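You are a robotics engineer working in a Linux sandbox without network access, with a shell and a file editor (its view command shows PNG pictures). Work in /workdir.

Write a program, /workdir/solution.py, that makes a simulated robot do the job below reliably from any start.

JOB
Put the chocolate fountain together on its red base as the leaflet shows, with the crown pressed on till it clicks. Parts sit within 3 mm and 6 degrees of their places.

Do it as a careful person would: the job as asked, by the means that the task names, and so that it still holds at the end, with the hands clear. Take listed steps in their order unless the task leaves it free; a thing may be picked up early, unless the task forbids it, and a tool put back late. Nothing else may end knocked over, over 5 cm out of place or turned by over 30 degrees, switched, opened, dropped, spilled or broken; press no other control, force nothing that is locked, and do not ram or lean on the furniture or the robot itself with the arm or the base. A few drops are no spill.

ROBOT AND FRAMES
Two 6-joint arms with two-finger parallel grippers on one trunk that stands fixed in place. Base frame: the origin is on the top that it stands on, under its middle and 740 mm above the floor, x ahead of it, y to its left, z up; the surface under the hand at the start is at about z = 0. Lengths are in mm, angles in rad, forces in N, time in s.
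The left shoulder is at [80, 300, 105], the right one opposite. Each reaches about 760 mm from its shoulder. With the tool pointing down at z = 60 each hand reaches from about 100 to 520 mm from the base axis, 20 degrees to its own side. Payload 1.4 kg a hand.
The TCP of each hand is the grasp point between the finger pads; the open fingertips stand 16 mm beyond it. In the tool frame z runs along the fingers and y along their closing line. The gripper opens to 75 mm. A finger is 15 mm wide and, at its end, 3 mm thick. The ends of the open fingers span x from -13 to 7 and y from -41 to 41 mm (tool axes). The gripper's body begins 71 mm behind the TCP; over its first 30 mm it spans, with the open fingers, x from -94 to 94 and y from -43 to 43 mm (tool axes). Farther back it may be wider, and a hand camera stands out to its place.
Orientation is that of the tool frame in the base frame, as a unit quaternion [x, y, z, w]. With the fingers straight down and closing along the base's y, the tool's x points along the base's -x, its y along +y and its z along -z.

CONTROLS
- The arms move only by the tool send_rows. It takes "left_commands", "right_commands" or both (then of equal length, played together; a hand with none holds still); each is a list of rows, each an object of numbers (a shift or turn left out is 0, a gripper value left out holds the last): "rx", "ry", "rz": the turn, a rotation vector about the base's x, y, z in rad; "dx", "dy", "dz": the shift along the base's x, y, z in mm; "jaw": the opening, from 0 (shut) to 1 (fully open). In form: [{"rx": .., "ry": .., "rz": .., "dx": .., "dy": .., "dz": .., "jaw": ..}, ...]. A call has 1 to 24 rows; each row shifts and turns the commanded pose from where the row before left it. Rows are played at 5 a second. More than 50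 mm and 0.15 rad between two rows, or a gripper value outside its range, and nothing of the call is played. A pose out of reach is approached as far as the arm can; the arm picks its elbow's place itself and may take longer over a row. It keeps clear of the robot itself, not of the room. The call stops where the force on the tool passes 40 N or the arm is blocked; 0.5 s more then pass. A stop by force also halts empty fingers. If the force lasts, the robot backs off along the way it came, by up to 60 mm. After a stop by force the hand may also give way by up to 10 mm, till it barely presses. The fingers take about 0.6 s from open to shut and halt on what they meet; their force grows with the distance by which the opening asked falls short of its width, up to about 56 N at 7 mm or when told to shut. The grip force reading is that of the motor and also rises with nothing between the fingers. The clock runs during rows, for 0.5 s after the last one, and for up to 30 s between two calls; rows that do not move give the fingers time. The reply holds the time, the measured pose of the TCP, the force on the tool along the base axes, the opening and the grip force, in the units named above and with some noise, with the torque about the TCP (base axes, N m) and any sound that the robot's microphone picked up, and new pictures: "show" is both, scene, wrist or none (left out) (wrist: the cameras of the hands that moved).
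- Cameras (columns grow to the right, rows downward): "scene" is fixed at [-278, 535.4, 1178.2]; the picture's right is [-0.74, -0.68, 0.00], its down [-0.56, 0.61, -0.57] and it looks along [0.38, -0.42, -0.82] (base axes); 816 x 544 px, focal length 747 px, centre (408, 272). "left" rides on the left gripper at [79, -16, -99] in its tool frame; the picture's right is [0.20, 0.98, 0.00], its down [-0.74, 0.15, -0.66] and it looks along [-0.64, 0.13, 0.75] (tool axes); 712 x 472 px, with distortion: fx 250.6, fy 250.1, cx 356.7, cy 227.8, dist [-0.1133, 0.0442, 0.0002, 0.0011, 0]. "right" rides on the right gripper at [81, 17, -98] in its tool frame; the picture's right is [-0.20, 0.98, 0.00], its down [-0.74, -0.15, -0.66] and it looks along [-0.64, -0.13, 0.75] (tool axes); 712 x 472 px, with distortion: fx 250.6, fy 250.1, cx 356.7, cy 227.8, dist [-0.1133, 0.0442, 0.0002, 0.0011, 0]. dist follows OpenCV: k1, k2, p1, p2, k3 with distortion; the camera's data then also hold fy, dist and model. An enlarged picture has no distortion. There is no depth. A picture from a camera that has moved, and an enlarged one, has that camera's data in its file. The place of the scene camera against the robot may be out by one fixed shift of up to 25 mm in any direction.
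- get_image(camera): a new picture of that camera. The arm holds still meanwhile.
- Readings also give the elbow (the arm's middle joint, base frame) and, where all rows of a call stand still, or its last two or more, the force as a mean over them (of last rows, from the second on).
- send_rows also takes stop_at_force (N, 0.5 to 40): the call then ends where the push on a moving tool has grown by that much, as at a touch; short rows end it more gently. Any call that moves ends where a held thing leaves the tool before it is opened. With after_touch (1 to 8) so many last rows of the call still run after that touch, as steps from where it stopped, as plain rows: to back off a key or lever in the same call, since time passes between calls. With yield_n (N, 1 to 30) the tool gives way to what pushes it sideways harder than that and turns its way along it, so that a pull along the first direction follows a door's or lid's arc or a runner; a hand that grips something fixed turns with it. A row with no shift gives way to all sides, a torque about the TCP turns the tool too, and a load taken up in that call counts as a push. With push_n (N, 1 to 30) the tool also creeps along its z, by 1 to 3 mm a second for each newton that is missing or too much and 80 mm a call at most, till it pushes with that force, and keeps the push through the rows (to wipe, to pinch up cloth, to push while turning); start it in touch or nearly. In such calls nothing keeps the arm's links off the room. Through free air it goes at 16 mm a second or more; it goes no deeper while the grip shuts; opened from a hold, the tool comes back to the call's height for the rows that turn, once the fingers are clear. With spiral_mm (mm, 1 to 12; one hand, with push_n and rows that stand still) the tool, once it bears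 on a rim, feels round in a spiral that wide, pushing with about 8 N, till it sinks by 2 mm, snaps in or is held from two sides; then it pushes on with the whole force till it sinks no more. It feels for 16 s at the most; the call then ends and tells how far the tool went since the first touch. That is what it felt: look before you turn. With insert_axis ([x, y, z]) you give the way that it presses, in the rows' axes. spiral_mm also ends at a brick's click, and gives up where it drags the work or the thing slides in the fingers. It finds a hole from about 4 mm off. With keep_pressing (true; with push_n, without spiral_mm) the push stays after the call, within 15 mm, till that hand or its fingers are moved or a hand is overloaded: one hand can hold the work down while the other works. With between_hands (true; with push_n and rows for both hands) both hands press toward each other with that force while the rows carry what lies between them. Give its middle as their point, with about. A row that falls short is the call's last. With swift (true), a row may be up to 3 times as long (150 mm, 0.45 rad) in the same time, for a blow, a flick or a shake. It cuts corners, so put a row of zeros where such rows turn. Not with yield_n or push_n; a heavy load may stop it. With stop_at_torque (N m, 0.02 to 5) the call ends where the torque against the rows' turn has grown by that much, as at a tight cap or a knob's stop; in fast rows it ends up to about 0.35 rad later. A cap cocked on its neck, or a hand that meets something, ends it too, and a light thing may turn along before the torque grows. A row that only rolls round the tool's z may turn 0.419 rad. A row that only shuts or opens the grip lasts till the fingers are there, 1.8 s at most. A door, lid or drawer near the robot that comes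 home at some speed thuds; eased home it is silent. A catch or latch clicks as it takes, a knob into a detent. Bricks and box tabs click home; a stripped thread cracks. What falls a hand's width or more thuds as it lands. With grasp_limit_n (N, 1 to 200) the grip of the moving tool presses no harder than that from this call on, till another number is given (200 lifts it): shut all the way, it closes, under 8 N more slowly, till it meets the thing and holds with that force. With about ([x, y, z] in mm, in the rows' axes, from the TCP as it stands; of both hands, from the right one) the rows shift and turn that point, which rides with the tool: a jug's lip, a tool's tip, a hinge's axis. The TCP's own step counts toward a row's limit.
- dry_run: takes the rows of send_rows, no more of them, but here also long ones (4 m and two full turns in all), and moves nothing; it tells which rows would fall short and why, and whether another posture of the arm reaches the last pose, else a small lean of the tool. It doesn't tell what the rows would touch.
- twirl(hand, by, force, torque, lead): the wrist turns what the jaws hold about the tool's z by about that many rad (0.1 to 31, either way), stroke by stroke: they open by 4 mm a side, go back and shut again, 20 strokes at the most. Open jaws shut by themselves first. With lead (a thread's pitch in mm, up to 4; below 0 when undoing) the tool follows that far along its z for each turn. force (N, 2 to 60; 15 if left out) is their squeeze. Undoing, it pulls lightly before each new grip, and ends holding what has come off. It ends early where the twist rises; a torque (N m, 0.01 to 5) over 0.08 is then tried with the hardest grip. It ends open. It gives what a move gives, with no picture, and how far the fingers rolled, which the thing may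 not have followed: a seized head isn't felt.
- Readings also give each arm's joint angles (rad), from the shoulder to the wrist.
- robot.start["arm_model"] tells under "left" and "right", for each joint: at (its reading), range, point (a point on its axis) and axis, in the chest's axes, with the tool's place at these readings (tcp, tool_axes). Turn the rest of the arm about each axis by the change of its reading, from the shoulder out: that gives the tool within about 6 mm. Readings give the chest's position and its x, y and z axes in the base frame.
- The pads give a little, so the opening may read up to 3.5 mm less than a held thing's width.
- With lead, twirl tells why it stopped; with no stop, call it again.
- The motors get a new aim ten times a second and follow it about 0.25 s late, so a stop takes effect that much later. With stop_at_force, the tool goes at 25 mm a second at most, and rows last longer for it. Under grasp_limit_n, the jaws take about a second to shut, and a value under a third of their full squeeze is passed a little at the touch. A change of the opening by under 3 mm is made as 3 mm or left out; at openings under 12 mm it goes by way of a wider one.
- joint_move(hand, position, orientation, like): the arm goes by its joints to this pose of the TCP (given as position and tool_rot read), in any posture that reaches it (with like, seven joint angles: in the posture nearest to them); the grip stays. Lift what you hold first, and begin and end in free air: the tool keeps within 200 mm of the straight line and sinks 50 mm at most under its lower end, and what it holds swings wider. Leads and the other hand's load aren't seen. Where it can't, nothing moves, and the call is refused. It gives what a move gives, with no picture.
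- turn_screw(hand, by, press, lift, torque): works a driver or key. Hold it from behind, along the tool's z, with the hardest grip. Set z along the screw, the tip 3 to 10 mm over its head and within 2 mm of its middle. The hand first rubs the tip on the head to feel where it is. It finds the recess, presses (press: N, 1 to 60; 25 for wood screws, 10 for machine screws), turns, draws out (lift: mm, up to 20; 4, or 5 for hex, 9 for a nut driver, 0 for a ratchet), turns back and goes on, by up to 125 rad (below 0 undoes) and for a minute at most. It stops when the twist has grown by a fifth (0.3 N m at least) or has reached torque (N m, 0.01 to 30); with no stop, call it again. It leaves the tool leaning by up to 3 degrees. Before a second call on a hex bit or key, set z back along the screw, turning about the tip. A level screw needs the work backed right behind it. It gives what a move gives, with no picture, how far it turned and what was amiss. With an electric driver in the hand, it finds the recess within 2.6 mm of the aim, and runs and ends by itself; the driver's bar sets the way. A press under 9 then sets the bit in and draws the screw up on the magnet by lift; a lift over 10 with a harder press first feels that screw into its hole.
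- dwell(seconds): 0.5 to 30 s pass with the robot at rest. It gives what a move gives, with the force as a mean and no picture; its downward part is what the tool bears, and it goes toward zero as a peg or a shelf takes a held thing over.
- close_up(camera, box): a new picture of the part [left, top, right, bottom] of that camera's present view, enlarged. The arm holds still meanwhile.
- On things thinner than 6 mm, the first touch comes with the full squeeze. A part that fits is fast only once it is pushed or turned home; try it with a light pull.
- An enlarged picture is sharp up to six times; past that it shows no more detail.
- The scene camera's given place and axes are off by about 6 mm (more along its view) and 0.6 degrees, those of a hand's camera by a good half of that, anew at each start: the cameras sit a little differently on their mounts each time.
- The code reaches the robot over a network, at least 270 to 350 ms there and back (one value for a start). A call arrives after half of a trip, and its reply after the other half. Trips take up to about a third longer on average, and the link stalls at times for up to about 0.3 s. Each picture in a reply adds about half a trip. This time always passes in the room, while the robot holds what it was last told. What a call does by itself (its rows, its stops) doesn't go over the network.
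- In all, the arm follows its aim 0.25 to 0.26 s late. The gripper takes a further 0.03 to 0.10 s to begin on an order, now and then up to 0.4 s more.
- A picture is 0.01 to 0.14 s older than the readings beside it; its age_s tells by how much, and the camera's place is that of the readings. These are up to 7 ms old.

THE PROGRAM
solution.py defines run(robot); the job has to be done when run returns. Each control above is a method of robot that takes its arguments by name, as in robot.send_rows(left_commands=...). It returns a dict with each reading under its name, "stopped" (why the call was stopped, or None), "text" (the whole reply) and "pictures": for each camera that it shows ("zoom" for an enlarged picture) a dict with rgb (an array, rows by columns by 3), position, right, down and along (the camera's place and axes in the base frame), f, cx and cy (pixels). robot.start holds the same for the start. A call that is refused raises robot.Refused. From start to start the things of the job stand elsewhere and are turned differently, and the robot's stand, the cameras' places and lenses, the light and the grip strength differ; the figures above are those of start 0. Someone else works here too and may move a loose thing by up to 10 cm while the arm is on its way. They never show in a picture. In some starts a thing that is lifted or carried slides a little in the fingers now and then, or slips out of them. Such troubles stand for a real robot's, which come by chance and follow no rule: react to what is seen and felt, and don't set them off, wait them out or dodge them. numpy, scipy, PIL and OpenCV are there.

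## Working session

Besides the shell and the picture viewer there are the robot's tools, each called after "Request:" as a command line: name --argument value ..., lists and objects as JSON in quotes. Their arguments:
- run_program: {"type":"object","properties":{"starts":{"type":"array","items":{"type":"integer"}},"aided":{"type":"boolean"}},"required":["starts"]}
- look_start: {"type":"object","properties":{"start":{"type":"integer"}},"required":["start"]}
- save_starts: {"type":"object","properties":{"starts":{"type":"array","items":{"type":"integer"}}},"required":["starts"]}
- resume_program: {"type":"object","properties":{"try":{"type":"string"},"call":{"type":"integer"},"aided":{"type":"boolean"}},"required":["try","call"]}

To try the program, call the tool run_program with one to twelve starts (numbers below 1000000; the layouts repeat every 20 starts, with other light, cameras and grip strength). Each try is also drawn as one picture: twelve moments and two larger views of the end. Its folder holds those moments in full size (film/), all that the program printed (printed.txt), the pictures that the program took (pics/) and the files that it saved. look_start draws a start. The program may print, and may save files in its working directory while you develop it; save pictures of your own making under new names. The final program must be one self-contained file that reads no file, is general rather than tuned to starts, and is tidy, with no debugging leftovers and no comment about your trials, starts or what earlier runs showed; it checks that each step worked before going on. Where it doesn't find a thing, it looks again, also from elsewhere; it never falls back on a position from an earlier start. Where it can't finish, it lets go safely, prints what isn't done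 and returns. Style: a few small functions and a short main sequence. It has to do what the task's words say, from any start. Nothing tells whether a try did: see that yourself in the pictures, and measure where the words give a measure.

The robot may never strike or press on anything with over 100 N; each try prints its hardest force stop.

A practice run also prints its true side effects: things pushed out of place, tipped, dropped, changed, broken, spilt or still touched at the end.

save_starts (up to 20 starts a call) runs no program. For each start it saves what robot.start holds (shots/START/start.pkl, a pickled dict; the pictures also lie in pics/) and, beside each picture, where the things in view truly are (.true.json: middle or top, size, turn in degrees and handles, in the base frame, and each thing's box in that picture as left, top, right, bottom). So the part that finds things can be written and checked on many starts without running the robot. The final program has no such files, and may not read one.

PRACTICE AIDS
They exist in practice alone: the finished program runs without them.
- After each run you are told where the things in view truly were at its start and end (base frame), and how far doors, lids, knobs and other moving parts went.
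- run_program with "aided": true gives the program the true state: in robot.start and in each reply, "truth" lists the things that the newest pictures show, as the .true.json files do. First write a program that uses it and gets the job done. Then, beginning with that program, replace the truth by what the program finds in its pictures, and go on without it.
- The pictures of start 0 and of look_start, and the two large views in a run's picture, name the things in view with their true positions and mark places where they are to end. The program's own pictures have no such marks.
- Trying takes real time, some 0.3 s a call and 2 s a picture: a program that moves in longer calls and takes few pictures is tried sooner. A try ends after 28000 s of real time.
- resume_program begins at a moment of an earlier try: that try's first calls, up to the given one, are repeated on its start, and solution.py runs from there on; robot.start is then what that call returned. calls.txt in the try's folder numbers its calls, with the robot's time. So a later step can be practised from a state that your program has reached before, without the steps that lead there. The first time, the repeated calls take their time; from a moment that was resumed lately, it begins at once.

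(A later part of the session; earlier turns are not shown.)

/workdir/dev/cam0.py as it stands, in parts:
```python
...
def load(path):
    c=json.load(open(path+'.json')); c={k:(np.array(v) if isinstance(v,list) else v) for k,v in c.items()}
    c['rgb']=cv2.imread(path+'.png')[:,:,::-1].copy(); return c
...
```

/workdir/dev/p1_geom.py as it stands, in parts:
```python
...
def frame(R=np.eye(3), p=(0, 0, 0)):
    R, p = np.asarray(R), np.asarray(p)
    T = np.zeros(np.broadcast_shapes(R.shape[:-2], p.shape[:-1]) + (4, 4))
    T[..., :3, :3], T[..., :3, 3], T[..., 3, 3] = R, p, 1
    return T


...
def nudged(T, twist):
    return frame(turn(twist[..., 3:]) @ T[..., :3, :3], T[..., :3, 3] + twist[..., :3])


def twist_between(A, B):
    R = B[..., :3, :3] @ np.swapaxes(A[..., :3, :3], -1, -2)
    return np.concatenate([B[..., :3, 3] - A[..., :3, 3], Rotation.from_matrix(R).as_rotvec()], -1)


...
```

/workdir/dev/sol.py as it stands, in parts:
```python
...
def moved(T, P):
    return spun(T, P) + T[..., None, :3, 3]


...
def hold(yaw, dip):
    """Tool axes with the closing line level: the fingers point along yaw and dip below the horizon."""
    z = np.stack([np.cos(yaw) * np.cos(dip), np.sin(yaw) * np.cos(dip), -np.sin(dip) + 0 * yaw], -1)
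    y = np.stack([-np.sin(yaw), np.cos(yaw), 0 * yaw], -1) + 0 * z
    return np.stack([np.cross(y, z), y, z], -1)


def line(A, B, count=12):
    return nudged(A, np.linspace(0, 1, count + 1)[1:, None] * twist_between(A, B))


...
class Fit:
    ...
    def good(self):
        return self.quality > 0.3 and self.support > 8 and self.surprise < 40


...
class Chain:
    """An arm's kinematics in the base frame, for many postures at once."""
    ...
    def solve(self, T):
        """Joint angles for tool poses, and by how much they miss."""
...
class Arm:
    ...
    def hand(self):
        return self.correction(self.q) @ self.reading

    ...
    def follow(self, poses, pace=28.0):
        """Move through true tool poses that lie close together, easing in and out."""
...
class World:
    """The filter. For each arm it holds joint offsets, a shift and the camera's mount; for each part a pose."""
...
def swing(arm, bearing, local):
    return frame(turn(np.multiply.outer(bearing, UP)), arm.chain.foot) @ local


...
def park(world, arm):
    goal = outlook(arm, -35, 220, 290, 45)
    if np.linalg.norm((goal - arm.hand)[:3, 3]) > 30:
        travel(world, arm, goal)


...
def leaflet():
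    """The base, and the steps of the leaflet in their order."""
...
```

View /workdir/runs/015_start115/film/04_105s.png

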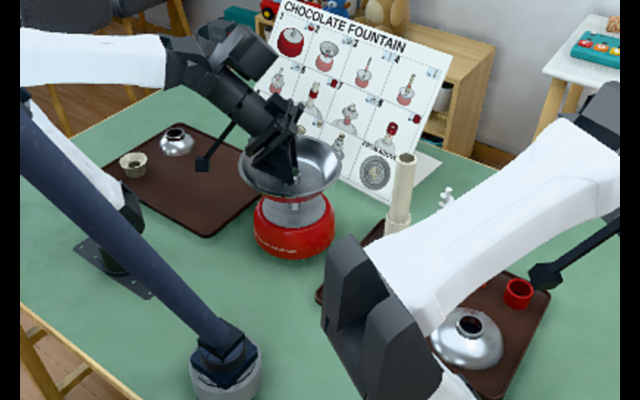

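```bash
cd /workdir/dev; python3 - <<'E'
import pickle, sol as S, numpy as np
np.set_printoptions(precision=2,suppress=True,linewidth=200)
R,C=pickle.load(open(f'/workdir/runs/015_start106/rec.pkl','rb'))
for c in C:
    if 408<=c[0]<=414:
        rows=c[2].get('right_commands')
        print(c[0],c[1],len(rows) if rows else '', np.array([[r[k] for k in ('dx','dy','dz')] for r in rows]).sum(0) if rows else '',c[3].get('right_position'),c[3].get('right_joint angles'),c[3].get('time'))
        std=('time','left_','right_','chest','left j','right j')
        print('    ',[l for l in c[3]['text'].split('\n') if not l.startswith(std)][:3] if rows else '')
R,C=pickle.load(open(f'/workdir/runs/015_start115/rec.pkl','rb'))
for c in C:
    if c[0] in(25,38):
        rows=c[2].get('right_commands'); print(c[3]['right_position'],c[3]['time'],np.array([[r[k] for k in ('dx','dy','dz')] for r in rows]).sum(0)); print([l for l in c[3]['text'].split('\n') if not l.startswith(std)])
E
grep -v " fit " ../runs/015_start106/log.txt | sed -n '/^\[40[5-9]\]/,/^\[414\]/p' | cut -c1-170
```

```text
408 send_rows 4 [0. 0. 0.] [282.0, -51.4, 171.7] [0.831, -0.489, 0.0, 2.328, 0.262, 1.559, 0.035] 804.3
     []
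409 send_rows 24 [-101.39 -147.83   16.91] [180.2, -194.2, 189.0] [1.761, -1.049, 0.0, 2.384, 1.339, 2.751, 1.218] 809.9
     []
410 send_rows 3 [-7.34 -7.96  2.94] [178.1, -201.6, 188.9] [1.84, -0.997, 0.0, 2.356, 1.531, 2.779, 1.45] 811.2
     ['right hand out of reach, approached as far as the arm can: row 2 (row 2: joint 4 at its end (1 is at the shoulder); short by 6.0 mm and 0.0 rad)']
411 close_up   None None None
     
412 close_up   None None None
     
413 send_rows 24 [  -6.79 -336.14  111.12] [179.6, -204.1, 189.8] [1.829, -1.009, 0.0, 2.354, 1.529, 2.779, 1.438] 814.0
     ['right hand out of reach, approached as far as the arm can: row 1 (row 1: joint 4 at its end (1 is at the shoulder); short by 12.0 mm and 0.052 rad)']
414 send_rows   [180.0, -204.5, 190.1] [1.826, -1.012, 0.0, 2.356, 1.524, 2.78, 1.428] 818.1
     
[242.2, -436.2, 318.8] 65.8 [  -2.45 -138.11  101.45]
[]
[165.6, -19.5, 235.8] 97.9 [-77.28 419.01 -83.61]
['stops so far: 1', 'stopped in row 24 (right hand): the arm was blocked; the commanded pose is now the measured one']
[405]      step h 52.3 off [ 0.1 -0. ] tilt [-0.1 -0.2] lag [-138.9  -28.6    4.7] F [1.1 0.  1.1]
[406]      step h 49.9 off [-0.1  0.5] tilt [-0.3 -0.1] lag [-139.2  -28.1    5.3] F [ 0.2 -0.6  1.3]
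[407]      step h 47.1 off [0.2 0.4] tilt [-0.1 -0.1] lag [-138.8  -28.2    5.4] F [-0.3  0.4  1.1]
[407]   lowered (47, 3, 0.6, 6) True h 47.1 off [0.2 0.4] tilt [-0.1 -0.1] lag [-138.8  -28.2    5.4] F [-0.3  0.4  1.1]
[408]   jaws right (70,) -> 69.9 0.1
[412] LEFT large tier True rel [ 0.1  0.1 46.7] tilt [ 0. -0.] world [291.  -55.  120.9] [ 0.3 -0. ]
[412] SNAP 5
[413]   travelled right [ 240.  -426.1  290. ] miss [ -56.7  215.7 -103.5]
[414]   travelled left [244.8 300.1 220. ] miss [ 1.9  1.2 -0.1]
```

```bash
cd /workdir/dev; cat > t_reach.py <<'E'
import pickle, glob, sys, sol as S, numpy as np
std=('time','left_','right_','chest','left j','right j','stops so far','stopped in','heard')
for run in sorted(sum([glob.glob(f'/workdir/runs/{a}*') for a in sys.argv[1:]],[])):
    R,C=pickle.load(open(f'{run}/rec.pkl','rb')); n=0
    for c in C:
        if c[1]=='send_rows':
            o=[l for l in c[3]['text'].split('\n') if not l.startswith(std)]
            side='left' if 'left_commands' in c[2] else 'right'
            if o and n<6: n+=1; print(run[-8:],c[0],len(c[2][side+'_commands']),c[3][side+'_position'],c[3][side+'_joint angles'],o[0].replace('out of reach, approached as far as the arm can','OOR').replace(' (1 is at the shoulder)','')[:150])
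E
python3 t_reach.py 014 015; python3 - <<'E'
import pickle
s=pickle.load(open('/workdir/shots/6/start.pkl','rb')); print(s['arm_model']['right']['range'])
E
```

```text
start102 156 6 [273.4, 237.7, 363.9] [-0.208, -0.349, 0.0, 1.292, 1.52, 0.731, -0.709] left hand OOR: row 5 (row 5: joint 4 at its end; short by 13.0 mm and 0.052 rad)
start103 262 12 [245.1, -414.6, 69.6] [-1.019, -0.815, 0.0, 2.772, 0.463, 0.773, -0.785] right hand OOR: row 6 (row 6: the arm would meet the robot's body; short by 3.0 mm and 0.0 rad)
start103 295 13 [242.9, -419.6, 54.6] [-1.056, -0.791, 0.0, 2.836, 0.37, 0.749, -0.798] right hand OOR: row 6 (row 6: the arm would meet the robot's body; short by 8.0 mm and 0.0 rad)
start103 298 6 [243.5, -417.6, 69.7] [-1.065, -0.805, 0.0, 2.78, 0.454, 0.724, -0.82] right hand OOR: row 3 (row 3: the arm would meet the robot's body; short by 22.0 mm and 0.017 rad)
start103 299 5 [242.6, -416.4, 70.1] [-1.065, -0.81, 0.0, 2.777, 0.469, 0.723, -0.822] right hand OOR: row 1 (row 1: the arm would meet the robot's body; short by 15.0 mm and 0.0 rad)
start103 301 4 [240.5, -419.6, 79.6] [-1.091, -0.801, 0.0, 2.731, 0.525, 0.707, -0.853] right hand OOR: row 3 (row 3: the arm would meet the robot's body; short by 5.0 mm and 0.0 rad)
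start103 325 12 [245.3, -415.4, 52.9] [-1.023, -0.796, 0.0, 2.84, 0.367, 0.77, -0.78] right hand OOR: row 2 (row 2: the arm would meet the robot's body; short by 5.0 mm and 0.017 rad)
start104 522 19 [244.9, 335.5, 111.9] [-0.595, -0.749, 0.0, 2.456, 0.922, 0.944, -0.712] left hand OOR: row 18 (row 18: the arm would meet the robot's body; short by 11.0 mm and 0.017 rad)
start104 523 3 [244.1, 334.7, 111.2] [-0.6, -0.75, 0.0, 2.459, 0.925, 0.937, -0.719] left hand OOR: row 1 (row 1: the arm would meet the robot's body; short by 6.0 mm and 0.0 rad)
start104 525 5 [244.0, 334.7, 111.0] [-0.6, -0.75, 0.0, 2.459, 0.925, 0.937, -0.719] left hand OOR: row 1 (row 1: the arm would meet the robot's body; short by 13.0 mm and 0.0 rad)
start104 527 5 [243.9, 334.6, 110.9] [-0.6, -0.75, 0.0, 2.459, 0.925, 0.937, -0.719] left hand OOR: row 1 (row 1: the arm would meet the robot's body; short by 20.0 mm and 0.0 rad)
start104 529 5 [243.9, 334.6, 110.9] [-0.6, -0.75, 0.0, 2.459, 0.925, 0.937, -0.719] left hand OOR: row 1 (row 1: the arm would meet the robot's body; short by 20.0 mm and 0.0 rad)
start104 532 13 [248.8, 322.1, 302.7] [-0.517, -0.48, 0.0, 1.539, 1.511, 0.955, -0.665] left hand OOR: row 10 (row 10: joint 4 at its end; short by 10.0 mm and 0.0 rad)
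start106 259 5 [243.9, -403.2, 84.6] [-1.016, -0.806, 0.0, 2.695, 0.585, 0.745, -0.735] right hand OOR: row 4 (row 4: the arm would meet the robot's body; short by 6.0 mm and 0.0 rad)
start106 260 3 [244.9, -406.0, 82.3] [-1.021, -0.794, 0.0, 2.702, 0.562, 0.747, -0.733] right hand OOR: row 2 (row 2: the arm would meet the robot's body; short by 4.0 mm and 0.0 rad)
start106 262 4 [245.0, -406.2, 82.2] [-1.021, -0.794, 0.0, 2.702, 0.56, 0.747, -0.733] right hand OOR: row 1 (row 1: the arm would meet the robot's body; short by 11.0 mm and 0.0 rad)
start106 264 4 [245.0, -406.2, 82.1] [-1.021, -0.794, 0.0, 2.702, 0.56, 0.747, -0.733] right hand OOR: row 1 (row 1: the arm would meet the robot's body; short by 11.0 mm and 0.0 rad)
start106 271 5 [243.0, -405.6, 82.6] [-1.03, -0.785, 0.0, 2.69, 0.59, 0.74, -0.757] right hand OOR: row 4 (row 4: the arm would meet the robot's body; short by 5.0 mm and 0.0 rad)
start106 273 5 [243.7, -406.7, 81.6] [-1.028, -0.785, 0.0, 2.697, 0.574, 0.744, -0.754] right hand OOR: row 1 (row 1: the arm would meet the robot's body; short by 7.0 mm and 0.0 rad)
start110 410 5 [246.9, -401.1, 73.0] [-0.965, -0.754, 0.0, 2.698, 0.565, 0.785, -0.761] right hand OOR: row 4 (row 4: the arm would meet the robot's body; short by 7.0 mm and 0.0 rad)
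[[-2.58309, 3.01942], [-1.53589, 2.05949], [0.0, 0.0], [0.03491, 3.05433], [-1.53589, 1.53589], [0.03491, 3.10669], [-2.05949, 2.05949]]
```

```bash
cd /workdir/dev; python3 - <<'E'
import pickle, sol as S, numpy as np, cv2
np.set_printoptions(precision=2,suppress=True,linewidth=200)
R,C=pickle.load(open(f'/workdir/runs/015_start115/rec.pkl','rb'))
st=pickle.load(open('/workdir/shots/15/start.pkl','rb'))
from scipy.spatial.transform import Rotation as Ro
for k,c in enumerate(C):
    if c[3].get('stopped'):
        rows=c[2]['right_commands']; p=[x for x in C[:k] if 'right_position' in x[3]][-1][3]
        T=S.frame(Ro.from_quat(p['right_tool_rot']).as_matrix(),p['right_position'])
        for r in rows: T=S.nudged(T,np.array([r[k] for k in ('dx','dy','dz','rx','ry','rz')]))
        E=S.frame(Ro.from_quat(c[3]['right_tool_rot']).as_matrix(),c[3]['right_position'])
        print(c[0],len(rows),p['time'],c[3]['time'],S.twist_between(E,T)*[1,1,1,57,57,57],c[3]['right_joint angles'],c[3]['right_moment'])
        if c[0]==38: print(np.array([[r[k] for k in ('dx','dy','dz','rx','ry','rz')] for r in rows[-7:]])*[1,1,1,57,57,57])
ims=[cv2.imread(f'/workdir/runs/015_start115/film/{n}.png') for n in ('06_160s','08_245s')]
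cv2.imwrite('/workdir/pics/dbg.png',np.hstack(ims))
E
```

```text
38 24 90.4 97.9 [-0.68  1.81  0.29  0.18  0.1   0.16] [1.461, -0.543, 0.0, 2.098, 0.618, 2.145, 0.469] [0.01, 0.02, -0.03]
[[-14.27  15.86  -3.37   0.41  -0.07   3.04]
 [-14.32  13.8   -3.13   0.38  -0.04   2.81]
 [-14.17  12.01  -2.91   0.35  -0.02   2.6 ]
 [-14.02  10.47  -2.72   0.33  -0.     2.43]
 [-13.97   9.21  -2.59   0.31   0.01   2.31]
 [-14.12   8.2   -2.52   0.3    0.03   2.24]
 [  0.     0.     0.     0.     0.     0.  ]]
66 23 151.2 158.5 [ 3.62  1.98  1.56  1.63 -0.2  -0.27] [1.463, -0.543, 0.0, 2.093, 0.625, 2.154, 0.469] [-0.04, -0.04, -0.03]
92 23 209.4 216.6 [ 4.92  1.91  2.86  1.55  0.04 -0.8 ] [1.464, -0.545, 0.0, 2.096, 0.621, 2.15, 0.469] [0.05, 0.02, -0.03]
120 23 271.1 278.2 [ 3.15  1.39  2.82  1.74 -0.16 -0.65] [1.459, -0.546, 0.0, 2.098, 0.62, 2.145, 0.468] [-0.02, -0.01, 0.0]
149 23 333.7 340.8 [ 4.4   1.27  3.13  1.58 -0.07 -0.53] [1.466, -0.546, 0.0, 2.098, 0.625, 2.152, 0.473] [0.0, 0.02, 0.03]
179 23 403.1 410.2 [ 2.28  0.81  2.42  1.75 -0.14 -0.39] [1.464, -0.545, 0.0, 2.096, 0.625, 2.154, 0.475] [0.02, -0.03, -0.01]
```

View /workdir/pics/dbg.png

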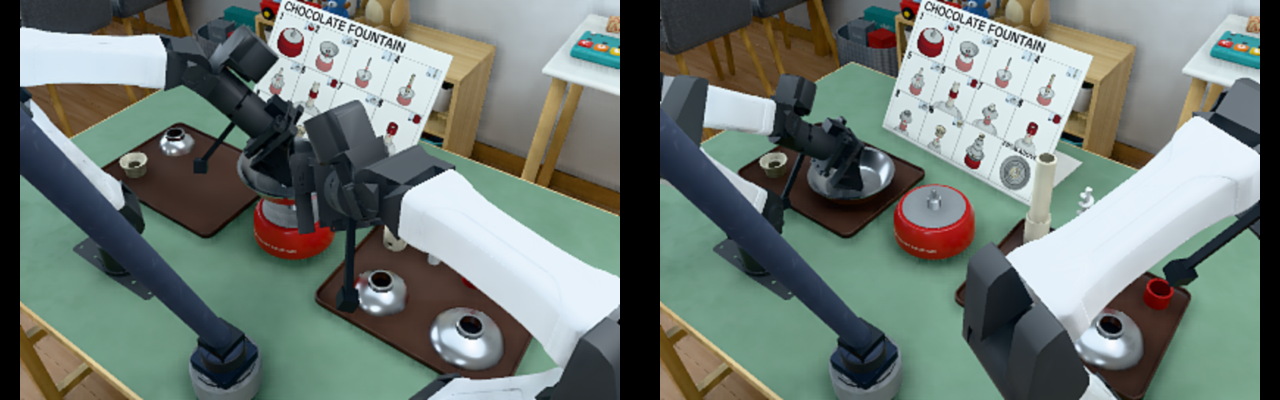

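```bash
cd /workdir; cat > solution.py <<'E'
import sys; sys.path.insert(0,'/workdir/dev')
import numpy as np, pickle, time
import sol as S
def run(robot):
    base,jobs=S.leaflet(); W=S.World(robot,[base])
    for arm in W.arms: arm.follow(S.line(arm.hand,S.frame(S.hold(0.0,45*S.DEG),arm.hand[:3,3]+[10,0,170])))
    for arm in W.arms: S.park(W,arm)
    g=np.random.default_rng(int(time.time()*1000)%100000); out=[]; t0=time.time()
    while time.time()-t0<420:
        arm=W.arms[g.integers(2)]; s=-np.sign(arm.chain.foot[1])
        if g.random()<0.7: b=g.uniform(-60,60); z=g.uniform(25,230); r0,r1=330,130
        else: b=g.uniform(55,100); z=g.uniform(120,330); r0,r1=(215,400) if g.random()<0.5 else (330,130)
        aside=g.uniform(-65,65); dip=g.uniform(22,65)
        P=[S.swing(arm,s*b*S.DEG,S.frame(S.hold(aside*S.DEG,dip*S.DEG),[r,0,z])) for r in np.linspace(r0,r1,22)]
        first=S.swing(arm,s*min(b,40)*S.DEG,S.frame(S.hold(aside*S.DEG/2,40*S.DEG),[330,0,230]))
        way=[arm.aim,first]+P
        rows=[dict(zip(("dx","dy","dz","rx","ry","rz"),map(float,S.twist_between(a,c)))) for a,c in zip(way,way[1:])]
        try: r=robot.dry_run(**{arm.side+'_commands':rows})
        except robot.Refused as e: r={'text':'REF '+str(e)}
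        out.append((arm.side,np.array(way[1:]),r['text']))
    pickle.dump((out,robot.start['arm_model']),open('probe.pkl','wb')); print(len(out)); print(out[0][2][:300])
E
```

```text
(no output)
```

Request:
run_program --starts '[15,3]' --aided true

```text
start 15: the program ran to its end; ended at 459 s after 1189 calls; force stops 0; side effects: none; picture: runs/016_start15/film.png
truly, at the start (base frame, mm): red fountain base middle [290.0, 100.0, 54.0], turned -90.0 degrees; steel fountain basin middle [300.0, 315.0, 24.0], turned 180.0 degrees; white spiral auger middle [375.0, -140.0, 88.0], turned 180.0 degrees; cream fountain tower middle [375.0, -63.0, 100.0], turned -180.0 degrees; large steel tier middle [260.0, -253.0, 22.0], turned -180.0 degrees; red spacer sleeve middle [375.0, -215.0, 20.0], turned -180.0 degrees; middle steel tier middle [258.0, -100.0, 22.0], turned -180.0 degrees; red spacer sleeve middle [375.0, -288.0, 20.0], turned 180.0 degrees; small steel tier middle [355.0, 475.0, 22.0], turned -180.0 degrees; cream fountain crown middle [240.0, 475.0, 20.0], turned 180.0 degrees; brown basin tray middle [300.0, 375.0, 7.0], turned -180.0 degrees; fountain leaflet middle [572.0, 191.0, 133.0], turned -96.0 degrees; brown tower tray middle [300.0, -175.0, 12.0], turned -180.0 degrees
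truly, at the end (base frame, mm): red fountain base middle [290.0, 100.0, 54.0], turned -90.0 degrees; steel fountain basin middle [300.0, 315.0, 24.0], turned 180.0 degrees; white spiral auger middle [375.0, -140.0, 88.0], turned 180.0 degrees; cream fountain tower middle [375.0, -63.0, 100.0], turned -180.0 degrees; large steel tier middle [260.0, -253.0, 22.0], turned -180.0 degrees; red spacer sleeve middle [375.0, -215.0, 20.0], turned -180.0 degrees; middle steel tier middle [258.0, -100.0, 22.0], turned -180.0 degrees; red spacer sleeve middle [375.0, -288.0, 20.0], turned 180.0 degrees; small steel tier middle [355.0, 475.0, 22.0], turned -180.0 degrees; cream fountain crown middle [240.0, 475.0, 20.0], turned 180.0 degrees; brown basin tray middle [300.0, 375.0, 7.0], turned -180.0 degrees; brown tower tray middle [300.0, -175.0, 12.0], turned -180.0 degrees; fountain leaflet middle [572.0, 191.0, 133.0], turned -96.0 degrees
1185
right hand would fall short: row 2, 4, 5, 6, 7, 8, 9, 10, 11, 12, 13, 14, 15, 16, 17, 18, 19, 20, 21, 22, 23 (row 2: the arm would meet the robot's body; short by 5.0 mm and 0.017 rad; no clear posture reaches the last pose from here; it does with the tool turned by [-0.087, 0.384, 0.349] rad about

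start 3: the program ran to its end; ended at 425 s after 1430 calls; force stops 0; side effects: none; picture: runs/016_start3/film.png
truly, at the start (base frame, mm): red fountain base middle [290.0, -50.0, 54.0], turned -90.0 degrees; steel fountain basin middle [310.0, 210.0, 24.0], turned 179.0 degrees; white spiral auger middle [375.0, -290.0, 88.0], turned 180.0 degrees; cream fountain tower middle [375.0, -213.0, 100.0], turned -180.0 degrees; large steel tier middle [260.0, -403.0, 22.0], turned -180.0 degrees; red spacer sleeve middle [375.0, -365.0, 20.0], turned -180.0 degrees; middle steel tier middle [258.0, -250.0, 22.0], turned -180.0 degrees; red spacer sleeve middle [375.0, -438.0, 20.0], turned 180.0 degrees; small steel tier middle [369.0, 369.0, 22.0], turned 179.0 degrees; cream fountain crown middle [254.0, 371.0, 20.0], turned 179.0 degrees; brown basin tray middle [312.0, 270.0, 7.0], turned 179.0 degrees; brown tower tray middle [300.0, -325.0, 12.0], turned -180.0 degrees; fountain leaflet middle [586.0, -37.0, 133.0], turned -88.0 degrees
truly, at the end (base frame, mm): red fountain base middle [290.0, -50.0, 54.0], turned -90.0 degrees; steel fountain basin middle [310.0, 210.0, 24.0], turned 179.0 degrees; white spiral auger middle [375.0, -290.0, 88.0], turned 180.0 degrees; cream fountain tower middle [375.0, -213.0, 100.0], turned -180.0 degrees; large steel tier middle [260.0, -403.0, 22.0], turned -180.0 degrees; red spacer sleeve middle [375.0, -365.0, 20.0], turned -180.0 degrees; middle steel tier middle [258.0, -250.0, 22.0], turned -180.0 degrees; red spacer sleeve middle [375.0, -438.0, 20.0], turned 180.0 degrees; small steel tier middle [369.0, 369.0, 22.0], turned 179.0 degrees; cream fountain crown middle [254.0, 371.0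, 20.0], turned 179.0 degrees; brown tower tray middle [300.0, -325.0, 12.0], turned -180.0 degrees; brown basin tray middle [312.0, 270.0, 7.0], turned 179.0 degrees
1426
every row is in reach
```

```bash
cd /workdir/dev; cat > t_probe.py <<'E'
import pickle, re, numpy as np, sol as S, collections
np.set_printoptions(precision=2,suppress=True,linewidth=200)
st=pickle.load(open('/workdir/shots/15/start.pkl','rb'))
D=[]; why=collections.Counter()
for run in ('016_start15','016_start3'):
    out,model=pickle.load(open(f'/workdir/runs/{run}/probe.pkl','rb'))
    ch={s:S.Chain(model[s],S.frame(p=[0,0,105])) for s in model if s in('left','right')}
    for side,way,text in out:
        m=re.search(r'\(row (\d+): ([^;]*); short by ([\d.]+)',text)
        k,w=(int(m[1])-1,re.sub(r' \(1 is.*\)','',m[2])) if m else (len(way),'ok')
        why[w]+=1
        q,miss=ch[side].solve(way)
        D.append((run,side,way,q,miss,k,w,float(m[3]) if m else 0,ch[side]))
print(why); pickle.dump(D,open('/tmp/probe.pkl','wb'))
E
python3 t_probe.py; python3 - <<'E'
import pickle, numpy as np, sys
sys.path.insert(0,'/workdir/dev')
import sol as S, cv2
D=pickle.load(open('/tmp/probe.pkl','rb'))
im=np.full((700,1400,3),255,np.uint8)
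for run,side,way,q,miss,k,w,short,ch in D:
    if k<2: continue
    s=1 if side=='left' else -1
    cam=S.moved(way,np.array([[90,-16*s,-112]]))[:,0]
    for i,col in ((k-1,(0,180,0)),)+(((k,(0,0,255)),) if 'body' in w else ()):
        c=cam[i]-ch.foot; r=np.hypot(*c[:2]); 
        if col[1] and 'body' in w: continue
        cv2.circle(im,(int(r*2),int(680-c[2]*1.7)),2,col,-1)
        cv2.circle(im,(int(1000+cam[i,0]*1.5),int(640-cam[i,1]*s*1.3-100)),2,col,-1)
for r in range(0,301,50): cv2.line(im,(r*2,0),(r*2,700),(200,200,200)); cv2.line(im,(0,int(680-r*1.7)),(650,int(680-r*1.7)),(200,200,200))
cv2.circle(im,(1000,540),5,(0,0,0),-1); cv2.circle(im,(1090,150),5,(0,0,0),-1)
cv2.imwrite('/workdir/pics/dbg.png',im)
E
```

```text
Counter({'ok': 923, "the arm would meet the robot's body": 876, 'joint 4 at its end': 740, 'joint 6 at its end': 45, 'joint 4, 6 at its end': 16, 'joint 3 at its end': 5, "the arm can't take that pose from this posture": 5, 'joint 2 at its end': 1})
```

View /workdir/pics/dbg.png

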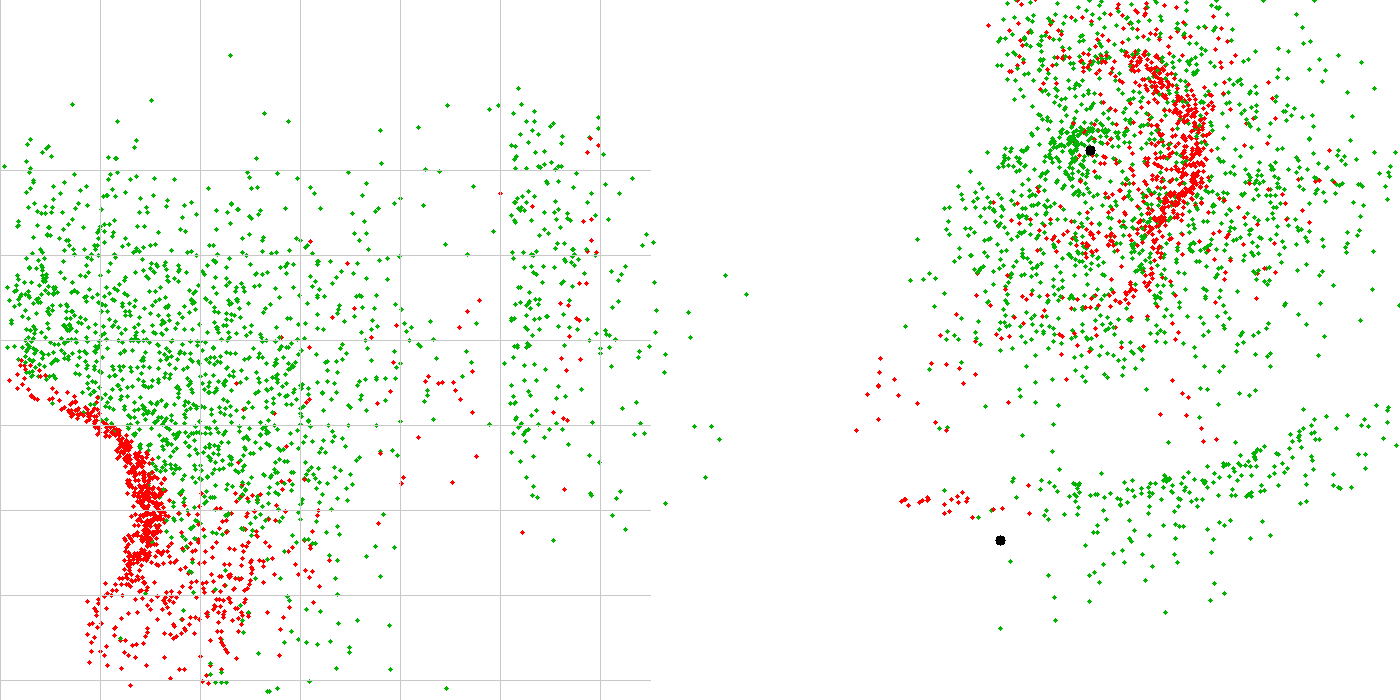

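```bash
cd /workdir/dev; python3 - <<'E'
import pickle, numpy as np, sys
import sol as S, cv2
np.set_printoptions(precision=2,suppress=True,linewidth=200)
D=pickle.load(open('/tmp/probe.pkl','rb'))
bad=[];good=[]
for run,side,way,q,miss,k,w,short,ch in D:
    if k<2: continue
    s=1 if side=='left' else -1
    cam=S.moved(way,np.array([[90,-16*s,-112]]))[:,0]; r=np.hypot(*(cam-ch.foot)[:,:2].T)
    F=np.column_stack([q,r,cam[:,2],way[:,2,3],cam[:,0],cam[:,1]*s,np.hypot(*(way[:,:2,3]-ch.foot[:2]).T)])
    good+=list(F[1:k])
    if 'body' in w and r[k]>88: bad.append(F[k])
bad=np.array(bad); good=np.array(good); print(len(bad)); print(bad[bad[:,6]<170][::9])
im=np.full((450,1500,3),255,np.uint8)
for j,(a,b) in enumerate(((1,2),(2,3),(6,7))):
    A=np.vstack([good,bad]); lo,hi=A[:,[a,b]].min(0),A[:,[a,b]].max(0); print(a,b,lo,hi)
    for X,col in ((good[good[:,6]>88],(0,180,0)),(bad,(0,0,255))):
        for x in (X[:,[a,b]]-lo)/(hi-lo): cv2.circle(im,(int(500*j+x[0]*480),int(445-x[1]*440)),1+(col[2]>0),col,-1)
cv2.imwrite('/workdir/pics/dbg.png',im)
E
```

```text
259
[[  1.92  -0.68   2.57   1.42   2.46   1.78 121.05  79.11  80.49 -14.85 204.87 130.05]
 [ -0.15  -0.49   2.58   1.26   2.39   1.86 154.81  60.58  52.41 213.05 276.76 139.59]
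 [  1.1   -0.59   2.57   1.37   2.49   1.82 131.57  69.76  75.82  87.9  171.42 139.62]
 [  1.48  -0.48   2.61   1.3    2.47   1.93 143.67  49.1   54.08  39.89 157.74 139.6 ]
 [  0.78  -1.13   2.89   0.35   1.91   0.2   88.33  48.27  72.47 105.79 224.46 215.8 ]
 [  0.92  -0.83   2.7    0.94   2.23   1.07 112.07  67.8   44.28  63.88 187.99 149.14]
 [  1.72  -0.45   2.09   0.8    1.66   0.1  140.75 201.22 174.59  15.69 166.41 276.66]
 [ -1.02  -0.54   2.66   0.67   0.88  -1.05 122.49  52.86  33.42  76.37 421.39 196.75]
 [ -0.21  -0.81   2.65   1.03   2.04   1.02 113.33  94.06  43.69 151.05 232.53 130.09]
 [ -1.37  -0.67   2.92   0.01   0.98  -0.43 113.53  16.    33.37  79.22 411.9  244.34]
 [  1.61  -0.6    2.58   1.51   2.6    1.98 114.78  67.68  91.68  41.64 186.7  139.61]
 [  1.53  -0.64   2.33   0.42   1.19  -0.22 154.76 164.87 189.55  59.45 145.24 294.4 ]
 [ -1.56  -0.42   2.62   1.15   0.63  -1.82 124.3   37.64  47.19  26.59 419.72 158.57]
 [ -1.37  -0.45   2.52   1.41   0.7   -2.   125.17  68.97  72.95  44.2  424.17 139.39]
 [ -0.15  -0.46   2.53   1.3    2.35   1.89 164.84  70.07  56.78 222.91 274.83 139.38]
 [ -0.33  -0.54   2.64   1.14   0.89  -1.74 131.62  57.29  28.33 142.29 402.73 129.88]
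 [  0.05  -0.5    2.57   1.31   2.43   1.88 149.02  62.04  59.86 201.59 253.53 139.38]
 [  1.19  -0.6    2.7    1.26   2.55   1.83 119.35  36.4   50.64  80.2  182.38 139.45]
 [ -1.64  -0.61   2.58   1.21   0.81  -1.62 117.39  76.98  57.87  -7.39 396.12 139.39]
 [  1.1   -0.94   2.77   0.61   2.39   0.71 112.01  55.68  73.77  83.85 190.55 196.53]
 [  1.05  -1.05   2.85   0.65   2.57   0.79 103.36  38.88  74.75 101.59 205.37 187.08]
 [ -0.21  -0.54   2.68   1.33   0.57  -1.96  91.06  35.79  55.99 140.84 341.91 139.38]
 [  0.95  -0.83   2.65   1.15   2.28   1.31 114.57  77.37  53.43  61.16 185.44 129.87]
 [ -0.16  -0.68   2.62   1.31   0.63  -1.7   90.11  64.79  71.93 136.09 348.27 139.52]]
1 2 [-1.5   0.03] [0.84 3.05]
2 3 [ 0.03 -0.74] [3.05 1.54]
6 7 [  1.52 -15.44] [373.08 367.63]
```

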